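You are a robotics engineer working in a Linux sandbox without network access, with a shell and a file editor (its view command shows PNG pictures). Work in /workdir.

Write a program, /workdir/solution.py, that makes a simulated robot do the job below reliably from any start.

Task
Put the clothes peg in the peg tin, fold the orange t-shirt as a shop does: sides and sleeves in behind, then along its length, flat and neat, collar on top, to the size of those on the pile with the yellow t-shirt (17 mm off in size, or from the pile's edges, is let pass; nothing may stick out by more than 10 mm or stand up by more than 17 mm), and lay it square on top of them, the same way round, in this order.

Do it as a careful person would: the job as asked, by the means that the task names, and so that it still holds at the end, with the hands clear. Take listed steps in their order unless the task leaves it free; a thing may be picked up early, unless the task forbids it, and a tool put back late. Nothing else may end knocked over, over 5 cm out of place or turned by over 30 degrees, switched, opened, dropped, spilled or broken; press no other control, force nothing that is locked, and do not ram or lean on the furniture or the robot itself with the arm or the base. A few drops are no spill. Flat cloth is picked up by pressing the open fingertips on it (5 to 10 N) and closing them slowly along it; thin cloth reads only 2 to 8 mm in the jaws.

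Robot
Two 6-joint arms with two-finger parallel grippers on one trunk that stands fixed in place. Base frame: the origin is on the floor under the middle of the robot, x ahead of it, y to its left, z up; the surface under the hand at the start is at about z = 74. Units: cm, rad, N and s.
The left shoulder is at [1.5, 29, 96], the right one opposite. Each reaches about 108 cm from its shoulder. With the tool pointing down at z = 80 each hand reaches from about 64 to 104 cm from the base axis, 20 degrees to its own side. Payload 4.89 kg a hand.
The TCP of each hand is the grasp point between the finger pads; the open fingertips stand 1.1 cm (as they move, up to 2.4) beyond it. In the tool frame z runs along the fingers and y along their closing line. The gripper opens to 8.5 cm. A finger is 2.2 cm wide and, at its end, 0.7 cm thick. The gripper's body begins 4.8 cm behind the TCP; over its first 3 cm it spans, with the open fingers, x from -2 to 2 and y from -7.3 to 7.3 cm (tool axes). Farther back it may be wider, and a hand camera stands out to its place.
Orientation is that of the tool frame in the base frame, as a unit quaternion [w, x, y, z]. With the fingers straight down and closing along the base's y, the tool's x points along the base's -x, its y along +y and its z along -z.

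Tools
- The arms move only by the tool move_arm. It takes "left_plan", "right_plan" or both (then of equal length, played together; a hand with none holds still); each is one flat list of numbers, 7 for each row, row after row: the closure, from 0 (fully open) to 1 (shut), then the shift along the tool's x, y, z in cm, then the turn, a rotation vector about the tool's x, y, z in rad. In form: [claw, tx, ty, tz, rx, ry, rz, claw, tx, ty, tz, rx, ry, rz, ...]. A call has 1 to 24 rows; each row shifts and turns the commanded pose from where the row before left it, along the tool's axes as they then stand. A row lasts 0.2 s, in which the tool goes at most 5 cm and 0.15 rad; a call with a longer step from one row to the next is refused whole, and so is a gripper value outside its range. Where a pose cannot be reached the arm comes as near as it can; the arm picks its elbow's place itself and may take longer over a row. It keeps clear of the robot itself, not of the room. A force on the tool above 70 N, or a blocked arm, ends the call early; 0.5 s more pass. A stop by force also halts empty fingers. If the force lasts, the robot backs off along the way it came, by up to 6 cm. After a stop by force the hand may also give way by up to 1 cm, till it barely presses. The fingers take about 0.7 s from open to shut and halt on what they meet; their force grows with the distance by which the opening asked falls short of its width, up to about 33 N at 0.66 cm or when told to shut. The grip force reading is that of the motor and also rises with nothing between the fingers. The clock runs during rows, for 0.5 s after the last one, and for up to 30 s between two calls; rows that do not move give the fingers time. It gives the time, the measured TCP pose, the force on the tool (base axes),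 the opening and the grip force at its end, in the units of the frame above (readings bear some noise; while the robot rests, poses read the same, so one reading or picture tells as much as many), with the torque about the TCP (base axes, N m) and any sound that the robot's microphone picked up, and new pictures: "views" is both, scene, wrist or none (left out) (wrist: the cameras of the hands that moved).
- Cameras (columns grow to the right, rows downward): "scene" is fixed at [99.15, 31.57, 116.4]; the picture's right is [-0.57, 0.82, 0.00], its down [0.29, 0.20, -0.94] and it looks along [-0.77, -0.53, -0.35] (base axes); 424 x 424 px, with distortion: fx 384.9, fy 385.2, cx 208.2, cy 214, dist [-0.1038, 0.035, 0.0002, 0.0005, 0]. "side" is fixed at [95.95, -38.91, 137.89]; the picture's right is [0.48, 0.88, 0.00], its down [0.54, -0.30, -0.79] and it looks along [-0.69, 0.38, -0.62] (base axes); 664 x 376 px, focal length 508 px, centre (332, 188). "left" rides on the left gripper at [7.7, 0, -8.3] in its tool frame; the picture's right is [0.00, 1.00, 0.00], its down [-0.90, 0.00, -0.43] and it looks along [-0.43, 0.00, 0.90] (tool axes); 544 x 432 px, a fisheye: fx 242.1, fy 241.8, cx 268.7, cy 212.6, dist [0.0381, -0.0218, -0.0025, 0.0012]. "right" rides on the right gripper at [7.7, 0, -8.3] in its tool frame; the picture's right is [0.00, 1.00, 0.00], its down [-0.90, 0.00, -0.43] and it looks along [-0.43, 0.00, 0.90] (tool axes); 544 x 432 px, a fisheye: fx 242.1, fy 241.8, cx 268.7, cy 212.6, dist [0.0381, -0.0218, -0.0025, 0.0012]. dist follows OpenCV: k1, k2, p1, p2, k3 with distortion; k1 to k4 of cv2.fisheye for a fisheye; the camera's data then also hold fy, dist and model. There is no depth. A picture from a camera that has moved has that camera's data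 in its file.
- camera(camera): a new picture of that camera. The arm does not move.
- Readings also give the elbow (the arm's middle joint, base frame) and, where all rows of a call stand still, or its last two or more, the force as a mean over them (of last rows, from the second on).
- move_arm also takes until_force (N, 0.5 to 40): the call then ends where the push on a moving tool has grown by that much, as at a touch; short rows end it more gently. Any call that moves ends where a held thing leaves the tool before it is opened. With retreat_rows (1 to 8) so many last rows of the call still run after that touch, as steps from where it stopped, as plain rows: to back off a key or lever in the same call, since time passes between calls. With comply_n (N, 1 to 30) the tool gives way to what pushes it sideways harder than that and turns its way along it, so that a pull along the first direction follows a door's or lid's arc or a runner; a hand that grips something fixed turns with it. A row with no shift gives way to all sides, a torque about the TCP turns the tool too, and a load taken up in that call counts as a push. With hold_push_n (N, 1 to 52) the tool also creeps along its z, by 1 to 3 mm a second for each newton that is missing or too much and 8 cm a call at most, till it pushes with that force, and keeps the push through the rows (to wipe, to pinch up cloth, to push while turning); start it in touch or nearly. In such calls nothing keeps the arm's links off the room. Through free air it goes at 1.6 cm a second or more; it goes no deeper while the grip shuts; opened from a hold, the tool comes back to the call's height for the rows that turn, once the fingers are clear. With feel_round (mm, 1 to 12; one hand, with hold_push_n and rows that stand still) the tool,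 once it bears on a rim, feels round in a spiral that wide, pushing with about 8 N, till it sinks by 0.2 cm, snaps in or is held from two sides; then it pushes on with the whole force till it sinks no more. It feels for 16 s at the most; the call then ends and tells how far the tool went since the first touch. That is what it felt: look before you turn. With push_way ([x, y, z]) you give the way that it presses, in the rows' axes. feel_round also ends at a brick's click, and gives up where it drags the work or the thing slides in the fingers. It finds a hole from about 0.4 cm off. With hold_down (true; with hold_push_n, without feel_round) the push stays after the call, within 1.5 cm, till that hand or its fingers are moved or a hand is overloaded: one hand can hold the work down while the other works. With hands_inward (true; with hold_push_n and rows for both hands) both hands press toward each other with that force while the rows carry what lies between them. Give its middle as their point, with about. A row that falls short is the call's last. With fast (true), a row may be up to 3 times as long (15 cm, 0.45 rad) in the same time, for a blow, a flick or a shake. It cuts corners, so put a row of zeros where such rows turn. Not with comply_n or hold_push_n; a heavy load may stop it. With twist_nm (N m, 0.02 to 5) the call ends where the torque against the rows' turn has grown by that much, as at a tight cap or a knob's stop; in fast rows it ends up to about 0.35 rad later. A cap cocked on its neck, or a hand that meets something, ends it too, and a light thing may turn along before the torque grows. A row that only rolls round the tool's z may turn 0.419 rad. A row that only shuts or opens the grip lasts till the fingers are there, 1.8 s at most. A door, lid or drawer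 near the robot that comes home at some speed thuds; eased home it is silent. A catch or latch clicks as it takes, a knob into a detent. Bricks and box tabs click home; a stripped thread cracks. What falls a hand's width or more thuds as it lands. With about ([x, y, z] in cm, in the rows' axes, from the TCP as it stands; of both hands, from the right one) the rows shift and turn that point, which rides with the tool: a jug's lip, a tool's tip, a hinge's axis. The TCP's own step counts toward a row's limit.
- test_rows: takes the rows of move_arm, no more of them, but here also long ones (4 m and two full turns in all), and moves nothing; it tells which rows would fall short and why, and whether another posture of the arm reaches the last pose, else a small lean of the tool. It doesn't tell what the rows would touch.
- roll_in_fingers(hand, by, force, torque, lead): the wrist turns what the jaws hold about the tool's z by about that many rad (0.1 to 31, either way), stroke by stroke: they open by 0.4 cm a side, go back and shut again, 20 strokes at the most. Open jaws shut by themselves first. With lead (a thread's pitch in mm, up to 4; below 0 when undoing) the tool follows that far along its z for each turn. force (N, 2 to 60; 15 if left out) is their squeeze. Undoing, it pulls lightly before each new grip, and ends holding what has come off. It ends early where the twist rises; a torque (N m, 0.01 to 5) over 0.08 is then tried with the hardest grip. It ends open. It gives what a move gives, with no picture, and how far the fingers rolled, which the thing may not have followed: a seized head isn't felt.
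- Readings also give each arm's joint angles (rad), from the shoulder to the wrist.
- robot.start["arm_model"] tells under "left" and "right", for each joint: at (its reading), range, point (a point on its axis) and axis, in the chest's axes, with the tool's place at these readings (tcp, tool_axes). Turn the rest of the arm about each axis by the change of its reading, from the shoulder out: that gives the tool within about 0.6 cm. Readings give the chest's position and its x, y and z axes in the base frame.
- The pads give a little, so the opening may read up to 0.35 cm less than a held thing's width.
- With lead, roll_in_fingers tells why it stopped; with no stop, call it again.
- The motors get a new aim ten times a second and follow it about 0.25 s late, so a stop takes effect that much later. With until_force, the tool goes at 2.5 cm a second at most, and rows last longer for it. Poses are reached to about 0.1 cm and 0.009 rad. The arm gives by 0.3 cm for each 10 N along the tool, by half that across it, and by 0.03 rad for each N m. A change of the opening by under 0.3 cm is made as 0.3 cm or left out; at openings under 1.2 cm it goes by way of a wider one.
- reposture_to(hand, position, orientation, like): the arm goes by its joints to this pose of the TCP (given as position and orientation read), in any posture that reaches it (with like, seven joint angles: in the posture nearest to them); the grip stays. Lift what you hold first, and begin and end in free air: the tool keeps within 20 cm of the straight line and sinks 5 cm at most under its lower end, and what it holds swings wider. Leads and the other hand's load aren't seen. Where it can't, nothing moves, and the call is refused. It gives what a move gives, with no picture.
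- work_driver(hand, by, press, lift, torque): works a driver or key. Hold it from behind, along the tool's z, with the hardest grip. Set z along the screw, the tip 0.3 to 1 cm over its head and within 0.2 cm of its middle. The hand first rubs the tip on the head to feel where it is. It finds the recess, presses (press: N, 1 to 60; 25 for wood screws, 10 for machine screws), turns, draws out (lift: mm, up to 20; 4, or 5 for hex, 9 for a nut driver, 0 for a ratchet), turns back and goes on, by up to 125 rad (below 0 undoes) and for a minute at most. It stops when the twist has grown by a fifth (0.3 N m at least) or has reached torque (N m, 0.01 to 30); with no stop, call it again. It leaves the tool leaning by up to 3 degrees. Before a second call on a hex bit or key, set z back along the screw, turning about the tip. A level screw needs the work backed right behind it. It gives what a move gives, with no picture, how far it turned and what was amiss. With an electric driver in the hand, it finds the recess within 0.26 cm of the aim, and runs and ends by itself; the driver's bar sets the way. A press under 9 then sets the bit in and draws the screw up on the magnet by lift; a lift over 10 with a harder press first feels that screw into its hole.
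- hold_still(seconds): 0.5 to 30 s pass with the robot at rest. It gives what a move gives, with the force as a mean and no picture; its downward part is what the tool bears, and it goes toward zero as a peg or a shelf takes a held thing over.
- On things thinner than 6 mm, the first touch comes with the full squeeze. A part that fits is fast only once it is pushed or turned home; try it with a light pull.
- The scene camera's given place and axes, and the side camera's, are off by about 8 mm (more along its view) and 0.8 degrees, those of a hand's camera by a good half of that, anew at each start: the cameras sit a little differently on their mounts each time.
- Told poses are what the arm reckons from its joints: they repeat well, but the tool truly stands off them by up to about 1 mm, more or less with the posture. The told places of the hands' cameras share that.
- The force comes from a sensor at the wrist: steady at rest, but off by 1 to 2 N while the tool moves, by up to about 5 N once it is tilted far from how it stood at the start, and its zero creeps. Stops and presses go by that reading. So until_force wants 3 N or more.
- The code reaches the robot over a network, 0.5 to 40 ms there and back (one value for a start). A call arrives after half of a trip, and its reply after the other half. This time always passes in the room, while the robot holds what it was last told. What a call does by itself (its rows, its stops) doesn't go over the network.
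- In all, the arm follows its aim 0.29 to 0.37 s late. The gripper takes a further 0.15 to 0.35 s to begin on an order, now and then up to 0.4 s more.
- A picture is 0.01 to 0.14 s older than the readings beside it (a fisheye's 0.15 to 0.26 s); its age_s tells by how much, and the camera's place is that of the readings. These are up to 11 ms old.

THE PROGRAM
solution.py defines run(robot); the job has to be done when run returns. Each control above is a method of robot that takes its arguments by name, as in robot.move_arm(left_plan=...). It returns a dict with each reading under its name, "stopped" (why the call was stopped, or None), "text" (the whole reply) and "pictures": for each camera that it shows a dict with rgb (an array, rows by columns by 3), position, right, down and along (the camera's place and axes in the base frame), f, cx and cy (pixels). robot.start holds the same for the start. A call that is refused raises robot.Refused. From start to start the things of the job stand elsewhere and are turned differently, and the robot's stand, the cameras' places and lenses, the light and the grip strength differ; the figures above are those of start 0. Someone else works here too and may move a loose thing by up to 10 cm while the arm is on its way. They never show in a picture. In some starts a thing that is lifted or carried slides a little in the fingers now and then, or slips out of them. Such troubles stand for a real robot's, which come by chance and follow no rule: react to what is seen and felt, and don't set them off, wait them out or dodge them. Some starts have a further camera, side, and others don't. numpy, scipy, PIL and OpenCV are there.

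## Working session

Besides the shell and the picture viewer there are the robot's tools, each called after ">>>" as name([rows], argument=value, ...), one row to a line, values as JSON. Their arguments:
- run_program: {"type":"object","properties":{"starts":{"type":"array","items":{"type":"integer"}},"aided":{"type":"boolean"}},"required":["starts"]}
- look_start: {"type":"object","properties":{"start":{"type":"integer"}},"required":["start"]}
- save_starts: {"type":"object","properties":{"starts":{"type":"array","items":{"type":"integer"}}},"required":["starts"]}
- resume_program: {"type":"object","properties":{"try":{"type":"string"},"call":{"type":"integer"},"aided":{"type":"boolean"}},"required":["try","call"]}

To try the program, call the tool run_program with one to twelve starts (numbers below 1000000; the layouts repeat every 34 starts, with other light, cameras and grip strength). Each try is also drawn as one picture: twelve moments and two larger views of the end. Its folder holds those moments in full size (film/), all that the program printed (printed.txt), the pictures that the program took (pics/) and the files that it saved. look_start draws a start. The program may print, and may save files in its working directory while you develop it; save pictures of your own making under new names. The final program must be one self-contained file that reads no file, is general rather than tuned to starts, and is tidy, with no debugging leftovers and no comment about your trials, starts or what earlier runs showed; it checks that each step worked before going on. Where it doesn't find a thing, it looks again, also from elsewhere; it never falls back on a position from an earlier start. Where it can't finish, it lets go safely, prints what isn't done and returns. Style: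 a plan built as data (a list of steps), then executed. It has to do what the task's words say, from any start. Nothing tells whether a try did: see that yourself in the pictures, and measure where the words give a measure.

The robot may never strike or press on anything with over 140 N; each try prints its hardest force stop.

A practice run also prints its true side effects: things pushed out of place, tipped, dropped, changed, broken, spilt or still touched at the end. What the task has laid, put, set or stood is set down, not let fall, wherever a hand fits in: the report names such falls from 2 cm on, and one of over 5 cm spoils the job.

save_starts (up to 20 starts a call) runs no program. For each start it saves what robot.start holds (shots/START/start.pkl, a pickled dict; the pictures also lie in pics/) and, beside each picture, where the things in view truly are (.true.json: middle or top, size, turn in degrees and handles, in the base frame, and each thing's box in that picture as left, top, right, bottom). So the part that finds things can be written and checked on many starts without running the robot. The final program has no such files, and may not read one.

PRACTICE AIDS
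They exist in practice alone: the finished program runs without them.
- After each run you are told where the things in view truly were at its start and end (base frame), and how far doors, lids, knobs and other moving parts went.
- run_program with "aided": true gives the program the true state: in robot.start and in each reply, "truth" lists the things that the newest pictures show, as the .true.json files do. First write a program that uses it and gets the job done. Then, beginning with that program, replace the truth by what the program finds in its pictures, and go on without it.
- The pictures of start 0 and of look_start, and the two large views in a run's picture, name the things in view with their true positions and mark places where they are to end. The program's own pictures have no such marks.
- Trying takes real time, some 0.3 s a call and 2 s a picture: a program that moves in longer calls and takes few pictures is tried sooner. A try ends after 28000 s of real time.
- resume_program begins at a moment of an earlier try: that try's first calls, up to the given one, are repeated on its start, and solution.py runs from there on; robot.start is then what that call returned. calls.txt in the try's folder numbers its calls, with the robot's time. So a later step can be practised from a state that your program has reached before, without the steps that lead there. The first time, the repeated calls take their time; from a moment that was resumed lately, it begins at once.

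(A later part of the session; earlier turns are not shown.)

>>> run_program(starts=[900,901,902,903,904,905,906,907,908,909,910,911])

```text
start 900: the program ran to its end; ended at 331 s after 174 calls; force stops 0; side effects: none; picture: runs/057_start900/film.png
truly, at the start (base frame, cm): clothes peg middle [61.2, -1.9, 74.8], turned 22.0 degrees; peg tin top [56.3, 14.9, 74.4], turned -102.0 degrees; orange t-shirt middle [70.0, -20.2, 77.2], its own corners (two of the hem, then the upper outer ends) [[62.7, -23.4, 74.1], [69.2, -20.1, 74.1], [78.0, -27.7, 74.1], [62.1, -14.9, 74.1]], the middle of its top edge [78.6, -19.4, 74.5], 20% lying open; peg tin middle [56.3, 14.9, 76.0], turned -102.0 degrees; miniature television middle [83.5, -61.0, 76.7], turned -86.0 degrees; miniature window shade middle [91.3, -59.0, 75.4], turned -88.0 degrees; mug middle [80.0, 38.0, 80.7], turned -70.0 degrees
truly, at the end (base frame, cm): clothes peg middle [56.6, 14.3, 75.2], turned -57.0 degrees; peg tin top [56.3, 14.9, 74.4], turned -102.0 degrees; orange t-shirt middle [86.4, 0.0, 79.5], its own corners (two of the hem, then the upper outer ends) [[94.7, 3.0, 80.2], [95.2, -4.9, 78.7], [89.9, 2.6, 79.4], [87.4, -2.9, 80.2]], the middle of its top edge [97.4, -4.2, 78.3], 28% lying open; miniature television middle [83.5, -61.0, 76.7], turned -86.0 degrees; folded yellow t-shirt middle [87.3, -0.4, 77.1], turned -103.0 degrees; folded blue t-shirt middle [88.3, -0.4, 75.0], turned -106.0 degrees
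truly, parts that move: kettle switch turns from 0 (shut) to 14 (open) degrees: 0 at the start, 0 to 0 on the way, 0 at the end; kettle lid turns from 0 (shut) to 82 (open) degrees: -0 at the start, -0 to -0 on the way, -0 at the end
Done.

start 901: the program ran to its end; ended at 321 s after 171 calls; force stops 0; side effects: none; picture: runs/057_start901/film.png
truly, at the start (base frame, cm): clothes peg middle [47.0, -8.2, 74.8], turned 47.0 degrees; peg tin top [49.4, 13.5, 74.4], turned -88.0 degrees; orange t-shirt middle [51.3, -21.6, 77.2], its own corners (two of the hem, then the upper outer ends) [[43.5, -22.9, 74.1], [50.6, -21.4, 74.1], [57.3, -30.9, 74.1], [45.0, -14.6, 74.1]], the middle of its top edge [59.9, -23.0, 74.5], 20% lying open; mug middle [70.0, 38.0, 80.7], turned -70.0 degrees; peg tin middle [49.4, 13.5, 76.0], turned -88.0 degrees; folded yellow t-shirt middle [74.2, 2.0, 77.1], turned -89.0 degrees; folded blue t-shirt middle [75.2, 2.4, 75.0], turned -92.0 degrees; kettle switch middle [84.3, 37.3, 79.8], turned to 0.0 degrees (shut 0.0, open 14.0); kettle lid middle [94.1, 42.5, 97.5], turned to -0.0 degrees (shut 0.0, open 82.0); kettle middle [94.0, 39.7, 87.4], turned -90.0 degrees
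truly, at the end (base frame, cm): clothes peg middle [49.6, 13.4, 75.2], turned -43.0 degrees; peg tin top [49.4, 13.5, 74.4], turned -88.0 degrees; orange t-shirt middle [72.3, 2.4, 79.6], its own corners (two of the hem, then the upper outer ends) [[81.2, 5.4, 78.5], [79.3, 0.3, 79.4], [76.3, 5.9, 79.3], [75.9, -2.2, 80.4]], the middle of its top edge [84.5, 2.7, 78.3], 27% lying open; miniature television middle [73.5, -61.0, 76.7], turned -86.0 degrees; folded yellow t-shirt middle [74.2, 2.0, 77.1], turned -89.0 degrees; folded blue t-shirt middle [75.2, 2.4, 75.0], turned -92.0 degrees; miniature window shade middle [81.3, -59.0, 75.4], turned -88.0 degrees; miniature fireplace middle [89.2, -59.0, 81.5], turned -84.0 degrees
truly, parts that move: kettle switch turns from 0 (shut) to 14 (open) degrees: 0 at the start, 0 to 0 on the way, 0 at the end; kettle lid turns from 0 (shut) to 82 (open) degrees: -0 at the start, -0 to -0 on the way, -0 at the end
Done.

start 902: the program ran to its end; ended at 319 s after 169 calls; force stops 0; side effects: none; picture: runs/057_start902/film.png
truly, at the start (base frame, cm): clothes peg middle [47.7, 4.5, 74.8], turned -36.0 degrees; peg tin top [43.6, 17.0, 74.4], turned -104.0 degrees; orange t-shirt middle [51.9, -21.3, 77.2], its own corners (two of the hem, then the upper outer ends) [[44.0, -22.1, 74.1], [51.2, -20.9, 74.1], [57.3, -30.9, 74.1], [46.0, -13.9, 74.1]], the middle of its top edge [60.3, -23.1, 74.5], 21% lying open; folded yellow t-shirt middle [71.5, 9.0, 77.1], turned -79.0 degrees; folded blue t-shirt middle [72.6, 10.2, 75.0], turned -82.0 degrees; peg tin middle [43.6, 17.0, 76.0], turned -104.0 degrees; mug middle [65.0, 43.0, 80.7], turned -70.0 degrees; miniature television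 middle [68.5, -56.0, 76.7], turned -86.0 degrees; kettle switch middle [79.3, 42.3, 79.8], turned to 0.0 degrees (shut 0.0, open 14.0); miniature window shade middle [76.3, -54.0, 75.4], turned -88.0 degrees; miniature fireplace middle [84.2, -54.0, 81.5], turned -84.0 degrees; kettle lid middle [89.1, 47.5, 97.5], turned to -0.0 degrees (shut 0.0, open 82.0)
truly, at the end (base frame, cm): clothes peg middle [43.7, 16.9, 75.2], turned -58.0 degrees; peg tin top [43.6, 17.0, 74.4], turned -104.0 degrees; orange t-shirt middle [71.1, 9.3, 79.6], its own corners (two of the hem, then the upper outer ends) [[78.4, 13.6, 80.0], [80.7, 8.9, 79.3], [73.1, 10.7, 80.1], [74.5, 5.2, 79.9]], the middle of its top edge [82.1, 10.7, 78.3], 26% lying open; miniature television middle [68.5, -56.0, 76.7], turned -86.0 degrees; folded yellow t-shirt middle [71.5, 9.0, 77.1], turned -79.0 degrees; miniature fireplace middle [84.2, -54.0, 81.5], turned -84.0 degrees; miniature window shade middle [76.3, -54.0, 75.4], turned -88.0 degrees; folded blue t-shirt middle [72.6, 10.2, 75.0], turned -82.0 degrees
truly, parts that move: kettle switch turns from 0 (shut) to 14 (open) degrees: 0 at the start, 0 to 0 on the way, 0 at the end; kettle lid turns from 0 (shut) to 82 (open) degrees: -0 at the start, -0 to -0 on the way, -0 at the end
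Done.

start 903: the program ran to its end; ended at 338 s after 183 calls; force stops 0; side effects: none; picture: runs/057_start903/film.png
truly, at the start (base frame, cm): clothes peg middle [51.2, -9.4, 74.8], turned 22.0 degrees; peg tin top [54.3, 15.3, 74.4], turned -86.0 degrees; orange t-shirt middle [71.0, -25.6, 77.2], its own corners (two of the hem, then the upper outer ends) [[63.1, -25.6, 74.1], [70.4, -25.2, 74.1], [75.5, -35.7, 74.1], [66.0, -17.6, 74.1]], the middle of its top edge [79.3, -28.3, 74.5], 21% lying open; peg tin middle [54.3, 15.3, 76.0], turned -86.0 degrees; miniature television middle [78.5, -61.0, 76.7], turned -86.0 degrees; miniature window shade middle [86.3, -59.0, 75.4], turned -88.0 degrees; miniature fireplace middle [94.2, -59.0, 81.5], turned -84.0 degrees; folded yellow t-shirt middle [81.4, -2.8, 77.1], turned -101.0 degrees; miniature canvas middle [78.5, -70.5, 75.3], turned -90.0 degrees; folded blue t-shirt middle [82.3, -3.0, 75.0], turned -104.0 degrees; mug middle [75.0, 38.0, 80.7], turned -70.0 degrees; miniature cabinet middle [86.5, -73.0, 76.8], turned -86.0 degrees
truly, at the end (base frame, cm): clothes peg middle [54.3, 15.6, 75.2], turned -40.0 degrees; peg tin top [54.3, 15.3, 74.4], turned -86.0 degrees; orange t-shirt middle [81.0, -1.6, 79.5], its own corners (two of the hem, then the upper outer ends) [[89.4, -1.1, 78.5], [87.7, -7.2, 78.8], [84.1, 0.6, 79.1], [82.7, -0.9, 80.0]], the middle of its top edge [93.1, -3.5, 78.4], 28% lying open; mug middle [75.0, 38.0, 80.7], turned -70.0 degrees; mug middle [75.0, 54.0, 80.7], turned -120.0 degrees; kettle lid middle [99.1, 42.5, 97.5], turned to -0.0 degrees (shut 0.0, open 82.0); kettle switch middle [89.3, 37.3, 79.8], turned to 0.0 degrees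 (shut 0.0, open 14.0); folded yellow t-shirt middle [81.5, -2.5, 77.1], turned -99.0 degrees; peg tin middle [54.3, 15.3, 76.0], turned -86.0 degrees; teaspoon middle [74.0, 66.0, 76.7], turned 170.0 degrees; folded blue t-shirt middle [82.4, -2.9, 75.0], turned -104.0 degrees; kettle middle [99.0, 39.7, 87.4], turned -90.0 degrees
truly, parts that move: kettle switch turns from 0 (shut) to 14 (open) degrees: 0 at the start, 0 to 0 on the way, 0 at the end; kettle lid turns from 0 (shut) to 82 (open) degrees: -0 at the start, -0 to -0 on the way, -0 at the end
Done.

start 904: the program ran to its end; ended at 453 s after 231 calls; force stops 0; side effects: none; picture: runs/057_start904/film.png
truly, at the start (base frame, cm): clothes peg middle [70.5, -10.3, 74.8], turned -18.0 degrees; peg tin top [73.5, 8.3, 74.4], turned -76.0 degrees; orange t-shirt middle [85.7, -29.7, 77.2], its own corners (two of the hem, then the upper outer ends) [[78.0, -31.6, 74.1], [85.0, -29.5, 74.1], [92.4, -38.5, 74.1], [78.9, -23.2, 74.1]], the middle of its top edge [94.4, -30.4, 74.5], 20% lying open; peg tin middle [73.5, 8.3, 76.0], turned -76.0 degrees
truly, at the end (base frame, cm): clothes peg middle [73.5, 8.4, 75.2], turned -30.0 degrees; peg tin top [73.5, 8.3, 74.4], turned -76.0 degrees; orange t-shirt middle [82.1, -34.9, 74.9], its own corners (two of the hem, then the upper outer ends) [[90.3, -17.5, 74.2], [71.6, -30.3, 75.1], [91.4, -53.2, 75.7], [63.0, -23.5, 74.3]], the middle of its top edge [72.6, -47.9, 74.2], 55% lying open; peg tin middle [73.5, 8.3, 76.0], turned -76.0 degrees
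truly, parts that move: kettle switch turns from 0 (shut) to 14 (open) degrees: 0 at the start, 0 to 0 on the way, 0 at the end
Could not fold the shirt along its length: the left hand cannot pinch at [ 94. -19.].
Could not spread the shirt face down: the shirt does not get flat.
Could not spread the shirt face down: the shirt does not get flat.
Not done: spread the shirt face down; fold the right side in; fold the left side in; fold the left sleeve in; fold the right sleeve in; fold the shirt along its length; bring the pile within reach; lay the shirt on the pile; have the shirt lie flat and square.

start 905: the program ran to its end; ended at 498 s after 251 calls; force stops 0; side effects: none; picture: runs/057_start905/film.png
truly, at the start (base frame, cm): clothes peg middle [45.2, -6.9, 74.8], turned 49.0 degrees; peg tin top [37.3, 9.0, 74.4], turned -85.0 degrees; orange t-shirt middle [45.4, -35.4, 77.2], its own corners (two of the hem, then the upper outer ends) [[38.3, -38.9, 74.1], [44.6, -35.4, 74.1], [53.8, -42.6, 74.1], [37.3, -30.5, 74.1]], the middle of its top edge [54.0, -34.2, 74.5], 21% lying open; miniature television middle [63.5, -66.0, 76.7], turned -86.0 degrees; folded yellow t-shirt middle [68.1, -7.5, 77.1], turned -98.0 degrees; peg tin middle [37.3, 9.0, 76.0], turned -85.0 degrees; miniature window shade middle [71.3, -64.0, 75.4], turned -88.0 degrees; miniature fireplace middle [79.2, -64.0, 81.5], turned -84.0 degrees; folded blue t-shirt middle [69.1, -7.8, 75.0], turned -100.0 degrees; mug middle [60.0, 33.0, 80.7], turned -70.0 degrees; kettle lid middle [84.1, 37.5, 97.5], turned to -0.0 degrees (shut 0.0, open 82.0); kettle switch middle [74.3, 32.3, 79.8], turned to 0.0 degrees (shut 0.0, open 14.0)
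truly, at the end (base frame, cm): clothes peg middle [37.4, 8.9, 75.2], turned -39.0 degrees; peg tin top [37.3, 9.0, 74.4], turned -85.0 degrees; orange t-shirt middle [58.8, -38.8, 75.6], its own corners (two of the hem, then the upper outer ends) [[49.6, -55.0, 74.2], [51.6, -59.2, 74.2], [51.3, -25.2, 74.2], [59.2, -22.5, 76.9]], the middle of its top edge [61.0, -23.7, 75.9], 31% lying open; peg tin middle [37.3, 9.0, 76.0], turned -85.0 degrees; mug middle [60.0, 33.0, 80.7], turned -70.0 degrees; miniature canvas middle [63.5, -75.5, 75.3], turned -90.0 degrees; miniature television middle [63.5, -66.0, 76.7], turned -86.0 degrees; miniature cabinet middle [71.5, -78.0, 76.8], turned -86.0 degrees; kettle switch middle [74.3, 32.3, 79.8], turned to 0.0 degrees (shut 0.0, open 14.0); miniature window shade middle [71.3, -64.0, 75.4], turned -88.0 degrees; folded yellow t-shirt middle [68.1, -7.5, 77.1], turned -98.0 degrees; miniature bookshelf middle [78.8, -79.0, 75.4], turned -90.0 degrees; miniature fireplace middle [79.2, -64.0, 81.5], turned -84.0 degrees; folded blue t-shirt middle [69.1, -7.8, 75.0], turned -100.0 degrees
truly, parts that move: kettle lid turns from 0 (shut) to 82 (open) degrees: -0 at the start, -0 to -0 on the way, -0 at the end; kettle switch turns from 0 (shut) to 14 (open) degrees: 0 at the start, 0 to 0 on the way, 0 at the end
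Could not fold the shirt along its length: the result is not as it should be.
Could not spread the shirt face down: the shirt does not get flat.
Could not spread the shirt face down: the shirt does not get flat.
Not done: spread the shirt face down; fold the right side in; fold the left side in; fold the left sleeve in; fold the right sleeve in; fold the shirt along its length; bring the pile within reach; lay the shirt on the pile; have the shirt lie flat and square.

start 906: the program ran to its end; ended at 338 s after 185 calls; force stops 0; side effects: none; picture: runs/057_start906/film.png
truly, at the start (base frame, cm): clothes peg middle [43.6, -3.8, 74.8], turned -66.0 degrees; peg tin top [39.0, 14.7, 74.4], turned -92.0 degrees; orange t-shirt middle [52.3, -23.2, 77.2], its own corners (two of the hem, then the upper outer ends) [[45.2, -26.6, 74.1], [51.6, -23.1, 74.1], [60.7, -30.4, 74.1], [44.3, -18.2, 74.1]], the middle of its top edge [60.9, -22.1, 74.5], 21% lying open; folded yellow t-shirt middle [65.2, 1.9, 77.1], turned -67.0 degrees; mug middle [60.0, 38.0, 80.7], turned -70.0 degrees; kettle lid middle [84.0, 42.5, 97.5], turned to -0.0 degrees (shut 0.0, open 82.0); folded blue t-shirt middle [66.0, 2.7, 75.0], turned -70.0 degrees; kettle switch middle [74.3, 37.3, 79.8], turned to 0.0 degrees (shut 0.0, open 14.0); peg tin middle [39.0, 14.7, 76.0], turned -92.0 degrees; kettle middle [84.0, 39.7, 87.4], turned -90.0 degrees; miniature television middle [63.5, -61.0, 76.7], turned -86.0 degrees; miniature window shade middle [71.3, -59.0, 75.4], turned -88.0 degrees; miniature fireplace middle [79.2, -59.0, 81.5], turned -84.0 degrees; kettle base middle [84.0, 42.8, 77.1], turned -90.0 degrees; mug middle [60.0, 54.0, 80.7],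 turned -120.0 degrees
truly, at the end (base frame, cm): clothes peg middle [39.6, 14.1, 75.2], turned -46.0 degrees; peg tin top [39.0, 14.7, 74.4], turned -92.0 degrees; orange t-shirt middle [65.7, 2.6, 79.6], its own corners (two of the hem, then the upper outer ends) [[71.7, 7.9, 78.6], [73.7, -0.8, 79.6], [65.3, 7.3, 79.2], [73.6, 5.3, 79.0]], the middle of its top edge [77.6, 3.5, 77.5], 28% lying open; miniature television middle [63.5, -61.0, 76.7], turned -86.0 degrees; folded yellow t-shirt middle [65.2, 1.9, 77.1], turned -67.0 degrees; miniature fireplace middle [79.2, -59.0, 81.5], turned -84.0 degrees; miniature window shade middle [71.3, -59.0, 75.4], turned -88.0 degrees; folded blue t-shirt middle [66.0, 2.7, 75.0], turned -70.0 degrees; miniature canvas middle [63.5, -70.5, 75.3], turned -90.0 degrees
truly, parts that move: kettle lid turns from 0 (shut) to 82 (open) degrees: -0 at the start, -0 to -0 on the way, -0 at the end; kettle switch turns from 0 (shut) to 14 (open) degrees: 0 at the start, 0 to 0 on the way, 0 at the end
Done.

start 907: the program ran to its end; ended at 321 s after 178 calls; force stops 0; side effects: none; picture: runs/057_start907/film.png
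truly, at the start (base frame, cm): clothes peg middle [35.5, 6.8, 74.8], turned -45.0 degrees; peg tin top [36.9, 18.3, 74.4], turned -103.0 degrees; orange t-shirt middle [55.2, -22.1, 77.2], its own corners (two of the hem, then the upper outer ends) [[47.3, -22.6, 74.1], [54.5, -21.8, 74.1], [60.2, -32.0, 74.1], [49.7, -14.5, 74.1]], the middle of its top edge [63.6, -24.4, 74.5], 21% lying open; folded yellow t-shirt middle [59.3, 2.1, 77.1], turned -79.0 degrees; kettle lid middle [84.0, 47.5, 97.5], turned to -0.0 degrees (shut 0.0, open 82.0); mug middle [60.0, 43.0, 80.7], turned -70.0 degrees; kettle switch middle [74.3, 42.3, 79.8], turned to 0.0 degrees (shut 0.0, open 14.0); folded blue t-shirt middle [60.4, 3.4, 75.0], turned -81.0 degrees; miniature television middle [63.5, -56.0, 76.7], turned -86.0 degrees; miniature fireplace middle [79.2, -54.0, 81.5], turned -84.0 degrees; kettle middle [84.0, 44.7, 87.4], turned -90.0 degrees; miniature window shade middle [71.3, -54.0, 75.4], turned -88.0 degrees; peg tin middle [36.9, 18.3, 76.0], turned -103.0 degrees; miniature canvas middle [63.5, -65.5, 75.3], turned -90.0 degrees; kettle base middle [84.0, 47.8, 77.1], turned -90.0 degrees
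truly, at the end (base frame, cm): clothes peg middle [37.4, 17.8, 75.2], turned -58.0 degrees; peg tin top [36.9, 18.3, 74.4], turned -103.0 degrees; orange t-shirt middle [57.8, 1.4, 79.4], its own corners (two of the hem, then the upper outer ends) [[65.8, 6.4, 78.6], [66.6, 1.3, 79.0], [60.8, 4.4, 79.6], [65.0, -1.1, 79.8]], the middle of its top edge [69.7, 0.9, 78.3], 28% lying open; miniature television middle [63.5, -56.0, 76.7], turned -86.0 degrees; folded yellow t-shirt middle [59.3, 2.1, 77.1], turned -79.0 degrees; miniature window shade middle [71.3, -54.0, 75.4], turned -88.0 degrees; folded blue t-shirt middle [60.4, 3.4, 75.0], turned -81.0 degrees; miniature fireplace middle [79.2, -54.0, 81.5], turned -84.0 degrees; miniature canvas middle [63.5, -65.5, 75.3], turned -90.0 degrees
truly, parts that move: kettle lid turns from 0 (shut) to 82 (open) degrees: -0 at the start, -0 to -0 on the way, -0 at the end; kettle switch turns from 0 (shut) to 14 (open) degrees: 0 at the start, 0 to 0 on the way, 0 at the end
Done.

start 908: the program ran to its end; ended at 324 s after 170 calls; force stops 0; side effects: none; picture: runs/057_start908/film.png
truly, at the start (base frame, cm): clothes peg middle [42.2, -1.6, 74.8], turned 93.0 degrees; peg tin top [36.0, 19.7, 74.4], turned -99.0 degrees; orange t-shirt middle [51.4, -19.4, 77.2], its own corners (two of the hem, then the upper outer ends) [[43.5, -18.5, 74.1], [50.8, -18.9, 74.1], [54.6, -30.0, 74.1], [47.2, -10.9, 74.1]], the middle of its top edge [59.2, -23.0, 74.5], 21% lying open; folded yellow t-shirt middle [65.4, 8.7, 77.1], turned -101.0 degrees; folded blue t-shirt middle [66.4, 8.5, 75.0], turned -103.0 degrees; kettle switch middle [74.3, 42.3, 79.8], turned to 0.0 degrees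 (shut 0.0, open 14.0); kettle lid middle [84.0, 47.5, 97.5], turned to -0.0 degrees (shut 0.0, open 82.0); mug middle [60.0, 43.0, 80.7], turned -70.0 degrees; kettle middle [84.0, 44.7, 87.4], turned -90.0 degrees; miniature television middle [63.5, -56.0, 76.7], turned -86.0 degrees; miniature window shade middle [71.3, -54.0, 75.4], turned -88.0 degrees; miniature fireplace middle [79.2, -54.0, 81.5], turned -84.0 degrees; kettle base middle [84.0, 47.8, 77.1], turned -90.0 degrees; peg tin middle [36.0, 19.7, 76.0], turned -99.0 degrees; miniature canvas middle [63.5, -65.5, 75.3], turned -90.0 degrees
truly, at the end (base frame, cm): clothes peg middle [36.0, 19.7, 75.2], turned 127.0 degrees; peg tin top [36.0, 19.7, 74.4], turned -99.0 degrees; orange t-shirt middle [63.9, 9.0, 79.6], its own corners (two of the hem, then the upper outer ends) [[74.2, 9.3, 78.8], [71.8, 3.2, 80.0], [65.8, 11.9, 80.0], [64.4, 4.7, 80.2]], the middle of its top edge [74.4, 5.5, 78.3], 27% lying open; miniature television middle [63.5, -56.0, 76.7], turned -86.0 degrees; folded yellow t-shirt middle [65.4, 8.7, 77.1], turned -101.0 degrees; miniature window shade middle [71.3, -54.0, 75.4], turned -88.0 degrees; folded blue t-shirt middle [66.4, 8.5, 75.0], turned -103.0 degrees; miniature fireplace middle [79.2, -54.0, 81.5], turned -84.0 degrees
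truly, parts that move: kettle switch turns from 0 (shut) to 14 (open) degrees: 0 at the start, 0 to 0 on the way, 0 at the end; kettle lid turns from 0 (shut) to 82 (open) degrees: -0 at the start, -0 to -0 on the way, -0 at the end
Done.

start 909: the program ran to its end; ended at 413 s after 214 calls; force stops 0; side effects: none; picture: runs/057_start909/film.png
truly, at the start (base frame, cm): clothes peg middle [67.9, 29.9, 74.8], turned -46.0 degrees; peg tin top [63.8, 49.3, 74.4], turned -92.0 degrees; orange t-shirt middle [70.2, 14.8, 77.2], its own corners (two of the hem, then the upper outer ends) [[62.6, 12.4, 74.1], [69.4, 15.0, 74.1], [77.4, 6.4, 74.1], [62.9, 20.9, 74.1]], the middle of its top edge [78.8, 14.7, 74.5], 20% lying open; peg tin middle [63.8, 49.3, 76.0], turned -92.0 degrees; mug middle [85.0, 73.0, 80.7], turned -70.0 degrees
truly, at the end (base frame, cm): clothes peg middle [63.9, 48.9, 75.2], turned -48.0 degrees; peg tin top [63.8, 49.3, 74.4], turned -92.0 degrees; orange t-shirt middle [88.7, 35.1, 79.5], its own corners (two of the hem, then the upper outer ends) [[99.1, 36.0, 78.8], [96.3, 29.4, 78.8], [92.9, 34.2, 79.2], [90.4, 30.7, 80.5]], the middle of its top edge [100.4, 32.5, 78.1], 29% lying open; folded yellow t-shirt middle [88.9, 34.5, 77.1], turned -107.0 degrees; miniature television middle [88.5, -26.0, 76.7], turned -86.0 degrees; folded blue t-shirt middle [89.4, 34.1, 75.0], turned -110.0 degrees
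truly, parts that move: kettle switch turns from 0 (shut) to 14 (open) degrees: 0 at the start, 0 to 0 on the way, 0 at the end
Could not bring the pile within reach: the result is not as it should be.
Done.

start 910: the program ran to its end; ended at 307 s after 160 calls; force stops 0; side effects: none; picture: runs/057_start910/film.png
truly, at the start (base frame, cm): clothes peg middle [69.4, 25.1, 74.8], turned -34.0 degrees; peg tin top [56.5, 33.7, 74.4], turned -88.0 degrees; orange t-shirt middle [69.5, 0.5, 77.2], its own corners (two of the hem, then the upper outer ends) [[61.5, 0.7, 74.1], [68.8, 0.9, 74.1], [73.6, -9.7, 74.1], [64.6, 8.6, 74.1]], the middle of its top edge [77.6, -2.4, 74.5], 21% lying open; mug middle [80.0, 58.0, 80.7], turned -70.0 degrees; peg tin middle [56.5, 33.7, 76.0], turned -88.0 degrees; mug middle [80.0, 74.0, 80.7], turned -120.0 degrees; kettle switch middle [94.3, 57.3, 79.8], turned to 0.0 degrees (shut 0.0, open 14.0); kettle lid middle [104.1, 62.5, 97.5], turned to -0.0 degrees (shut 0.0, open 82.0)
truly, at the end (base frame, cm): clothes peg middle [56.4, 33.6, 75.2], turned -43.0 degrees; peg tin top [56.5, 33.7, 74.4], turned -88.0 degrees; orange t-shirt middle [87.6, 15.4, 79.7], its own corners (two of the hem, then the upper outer ends) [[96.2, 16.6, 78.5], [95.7, 11.7, 79.1], [89.2, 19.0, 79.5], [92.3, 15.6, 81.5]], the middle of its top edge [98.9, 13.7, 78.3], 27% lying open; miniature television middle [83.5, -41.0, 76.7], turned -86.0 degrees; folded yellow t-shirt middle [88.3, 15.8, 77.1], turned -94.0 degrees; folded blue t-shirt middle [89.4, 15.8, 75.0], turned -97.0 degrees; miniature window shade middle [91.3, -39.0, 75.4], turned -88.0 degrees; miniature canvas middle [83.5, -50.5,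 75.3], turned -90.0 degrees
truly, parts that move: kettle switch turns from 0 (shut) to 14 (open) degrees: 0 at the start, 0 to 0 on the way, 0 at the end; kettle lid turns from 0 (shut) to 82 (open) degrees: -0 at the start, -0 to -0 on the way, -0 at the end
Done.

start 911: the program ran to its end; ended at 346 s after 191 calls; force stops 0; side effects: none; picture: runs/057_start911/film.png
truly, at the start (base frame, cm): clothes peg middle [40.1, -7.0, 74.8], turned 16.0 degrees; peg tin top [35.9, 12.5, 74.4], turned -97.0 degrees; orange t-shirt middle [45.7, -29.6, 77.2], its own corners (two of the hem, then the upper outer ends) [[37.8, -29.1, 74.1], [45.1, -29.2, 74.1], [49.4, -40.0, 74.1], [41.2, -21.3, 74.1]], the middle of its top edge [53.8, -32.9, 74.5], 21% lying open; miniature fireplace middle [79.2, -59.0, 81.5], turned -84.0 degrees; folded yellow t-shirt middle [62.7, 5.2, 77.1], turned -82.0 degrees; miniature television middle [63.5, -61.0, 76.7], turned -86.0 degrees; miniature window shade middle [71.3, -59.0, 75.4], turned -88.0 degrees; folded blue t-shirt middle [63.8, 6.2, 75.0], turned -85.0 degrees; peg tin middle [35.9, 12.5, 76.0], turned -97.0 degrees; mug middle [60.0, 38.0, 80.7], turned -70.0 degrees; miniature window wall middle [87.4, -66.5, 82.1], turned -90.0 degrees; miniature canvas middle [63.5, -70.5, 75.3], turned -90.0 degrees; kettle lid middle [84.1, 42.5, 97.5], turned to -0.0 degrees (shut 0.0, open 82.0); kettle switch middle [74.3, 37.3, 79.8], turned to 0.0 degrees (shut 0.0, open 14.0); miniature cabinet middle [71.5, -73.0, 76.8], turned -86.0 degrees
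truly, at the end (base frame, cm): clothes peg middle [36.0, 12.5, 75.2], turned -51.0 degrees; peg tin top [35.9, 12.5, 74.4], turned -97.0 degrees; orange t-shirt middle [62.1, 5.3, 79.7], its own corners (two of the hem, then the upper outer ends) [[68.5, 10.9, 78.3], [69.0, 3.3, 78.9], [63.5, 9.1, 80.0], [64.9, 3.2, 81.1]], the middle of its top edge [74.7, 4.8, 77.9], 27% lying open; folded yellow t-shirt middle [62.7, 5.2, 77.1], turned -82.0 degrees; miniature television middle [63.5, -61.0, 76.7], turned -86.0 degrees; folded blue t-shirt middle [63.8, 6.2, 75.0], turned -85.0 degrees; miniature window shade middle [71.3, -59.0, 75.4], turned -88.0 degrees; miniature fireplace middle [79.2, -59.0, 81.5], turned -84.0 degrees
truly, parts that move: kettle lid turns from 0 (shut) to 82 (open) degrees: -0 at the start, -0 to -0 on the way, -0 at the end; kettle switch turns from 0 (shut) to 14 (open) degrees: 0 at the start, 0 to 0 on the way, 0 at the end
Done.
```

```bash
cd /workdir && ls runs/057_start900 runs/057_start900/pics | head -100 | tr '\n' ' '; cat runs/057_start900/pics/$(ls runs/057_start900/pics | grep json | tail -1); cat dev/geo.py | head -30; sed -n 1,200p src/b_pictures.py | grep -n "^class\|^def\|    def"; sed -n '/^class View/,/def plan/p' src/b_pictures.py
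```

```text
runs/057_start900: calls.txt film film.png pics printed.txt solution.py  runs/057_start900/pics: 000_left.json 000_left.png 000_right.json 000_right.png 000_scene.json 000_scene.png 000_side.json 000_side.png 001_left.json 001_left.png 002_right.json 002_right.png 004_left.json 004_left.png 007_left.json 007_left.png 009_left.json 009_left.png 012_right.json 012_right.png 014_right.json 014_right.png 017_right.json 017_right.png 020_left.json 020_left.png 022_left.json 022_left.png 025_left.json 025_left.png 033_left.json 033_left.png 040_left.json 040_left.png 043_right.json 043_right.png 056_left.json 056_left.png 079_right.json 079_right.png 101_right.json 101_right.png 113_right.json 113_right.png 125_right.json 125_right.png 133_right.json 133_right.png 138_right.json 138_right.png 147_right.json 147_right.png 152_right.json 152_right.png 165_right.json 165_right.png 167_right.json 167_right.png 170_right.json 170_right.png 178_left.json 178_left.png 180_left.json 180_left.png 181_right.json 181_right.png 187_right.json 187_right.png 190_right.json 190_right.png 192_right.json 192_right.png 203_right.json 203_right.png 205_right.json 205_right.png 207_left.json 207_left.png {"position": [68.65, 5.48, 123.76], "right": [0.012, 0.9946, -0.1025], "down": [0.7923, 0.053, 0.6078], "along": [0.61, -0.0886, -0.7874], "f": 242.1, "cx": 268.7, "cy": 212.6, "fy": 241.8, "dist": [0.0381, -0.0218, -0.0025, 0.0012], "model": "fisheye", "age_s": 0.219}import numpy as np, cv2, json, glob, pickle
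def project(cam,P):
    P=np.asarray(P,float)-np.asarray(cam['position'])
    x=P@np.asarray(cam['right']);y=P@np.asarray(cam['down']);z=P@np.asarray(cam['along'])
    fx=cam['f'];fy=cam.get('fy',fx)
    if cam.get('model')=='fisheye':
        r=np.hypot(x,y)+1e-9;t=np.arctan2(r,z);k=cam['dist'];t2=t*t
        d=t*(1+t2*(k[0]+t2*(k[1]+t2*(k[2]+t2*k[3]))))
        u,v=x/r*d,y/r*d
    else:
        u,v=x/z,y/z
        if 'dist' in cam:
            k1,k2,p1,p2,k3=cam['dist'];r2=u*u+v*v;g=1+r2*(k1+r2*(k2+r2*k3))
            u,v=u*g+2*p1*u*v+p2*(r2+2*u*u),v*g+p1*(r2+2*v*v)+2*p2*u*v
    return np.stack([cam['cx']+fx*u,cam['cy']+fy*v],-1)
def ortho(cam,x0,x1,y0,y1,z,s=10):
    # top view: up = +x, left = +y
    xs=x1-(np.arange(round((x1-x0)*s))+.5)/s; ys=y1-(np.arange(round((y1-y0)*s))+.5)/s
    X,Y=np.meshgrid(xs,ys,indexing='ij')
    uv=project(cam,np.stack([X,Y,X*0+z],-1)).astype(np.float32)
    return cv2.remap(cam['rgb'],uv[...,0],uv[...,1],cv2.INTER_CUBIC)
def truth(s):
    T={}
    for f in glob.glob(f'/workdir/shots/{s}/pics/*.true.json'):
        for t in json.load(open(f))['things']:
            if 'centre' in t: T[t['name']]=t
    return T
def start(s): return pickle.load(open(f'/workdir/shots/{s}/start.pkl','rb'))
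def load(f):
    c=json.load(open(f.replace('.png','.json')));c['rgb']=cv2.imread(f)[:,:,::-1].copy();return c
5:class Grid:
8:    def __init__(self, centre, radius, per_cm):
14:    def xy(self, cells):
17:    def sample(self, image, xy, outside=0.0):
21:    def morphed(self, mask, operation, cm):
25:    def opened(self, mask, cm):
28:    def closed(self, mask, cm):
31:    def grown(self, mask, cm):
34:    def usual(self, image, cm):
39:    def depth(self, mask):
43:    def area(self, mask):
46:    def blobs(self, mask, least):
52:    def outline(self, mask):
58:class View:
61:    def __init__(self, picture, mount, opening=FULL_OPENING):
67:    def plan(self, grid, z):
80:    def onto(self, points, z):
86:def grain_matches(grid, first, second):
108:def calibrated_mounts(pictures, centre):
125:    def misfit(values):
140:def tints(image):
146:class Colours:
149:    def __init__(self, view, edge, grid, z):
161:    def cloth(self):
168:    def yellow_cloth(self):
175:    def green(self):
178:    def white_or_blue(self):
181:    def bare(self):
184:    def plain(self):
190:def height_map(views, grid, levels):
192:    def blurred(image, cm):
195:    def weave(view, z):
class View:
    """A picture of a hand camera, with the error of its mount (shift and turn, in its own axes) taken out."""

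    def __init__(self, picture, mount, opening=FULL_OPENING):
        self.picture, self.opening = picture, opening
        told = np.array([picture["right"], picture["down"], picture["along"]], float).T
        self.position = np.array(picture["position"]) + told @ mount[:3]
        self.axes = told @ turned(mount[3:])

    def plan(self, grid, z):
```

```bash
cd /workdir; wc -l solution.py src/*.py; ls runs | tail -15; ls runs/057_start900 runs/057_start900/pics | head -150; cat runs/057_start900/printed.txt
```

```text
  1560 solution.py
   289 src/a_arms.py
   200 src/b_pictures.py
   211 src/c_finding.py
   136 src/d_handling.py
   159 src/e_table.py
   565 src/f_steps.py
  3120 total
056_start669
056_start675
056_start676
057_start900
057_start901
057_start902
057_start903
057_start904
057_start905
057_start906
057_start907
057_start908
057_start909
057_start910
057_start911
runs/057_start900:
calls.txt
film
film.png
pics
printed.txt
solution.py

runs/057_start900/pics:
000_left.json
000_left.png
000_right.json
000_right.png
000_scene.json
000_scene.png
000_side.json
000_side.png
001_left.json
001_left.png
002_right.json
002_right.png
004_left.json
004_left.png
007_left.json
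007_left.png
009_left.json
009_left.png
012_right.json
012_right.png
014_right.json
014_right.png
017_right.json
017_right.png
020_left.json
020_left.png
022_left.json
022_left.png
025_left.json
025_left.png
033_left.json
033_left.png
040_left.json
040_left.png
043_right.json
043_right.png
056_left.json
056_left.png
079_right.json
079_right.png
101_right.json
101_right.png
113_right.json
113_right.png
125_right.json
125_right.png
133_right.json
133_right.png
138_right.json
138_right.png
147_right.json
147_right.png
152_right.json
152_right.png
165_right.json
165_right.png
167_right.json
167_right.png
170_right.json
170_right.png
178_left.json
178_left.png
180_left.json
180_left.png
181_right.json
181_right.png
187_right.json
187_right.png
190_right.json
190_right.png
192_right.json
192_right.png
203_right.json
203_right.png
205_right.json
205_right.png
207_left.json
207_left.png
Done.
```

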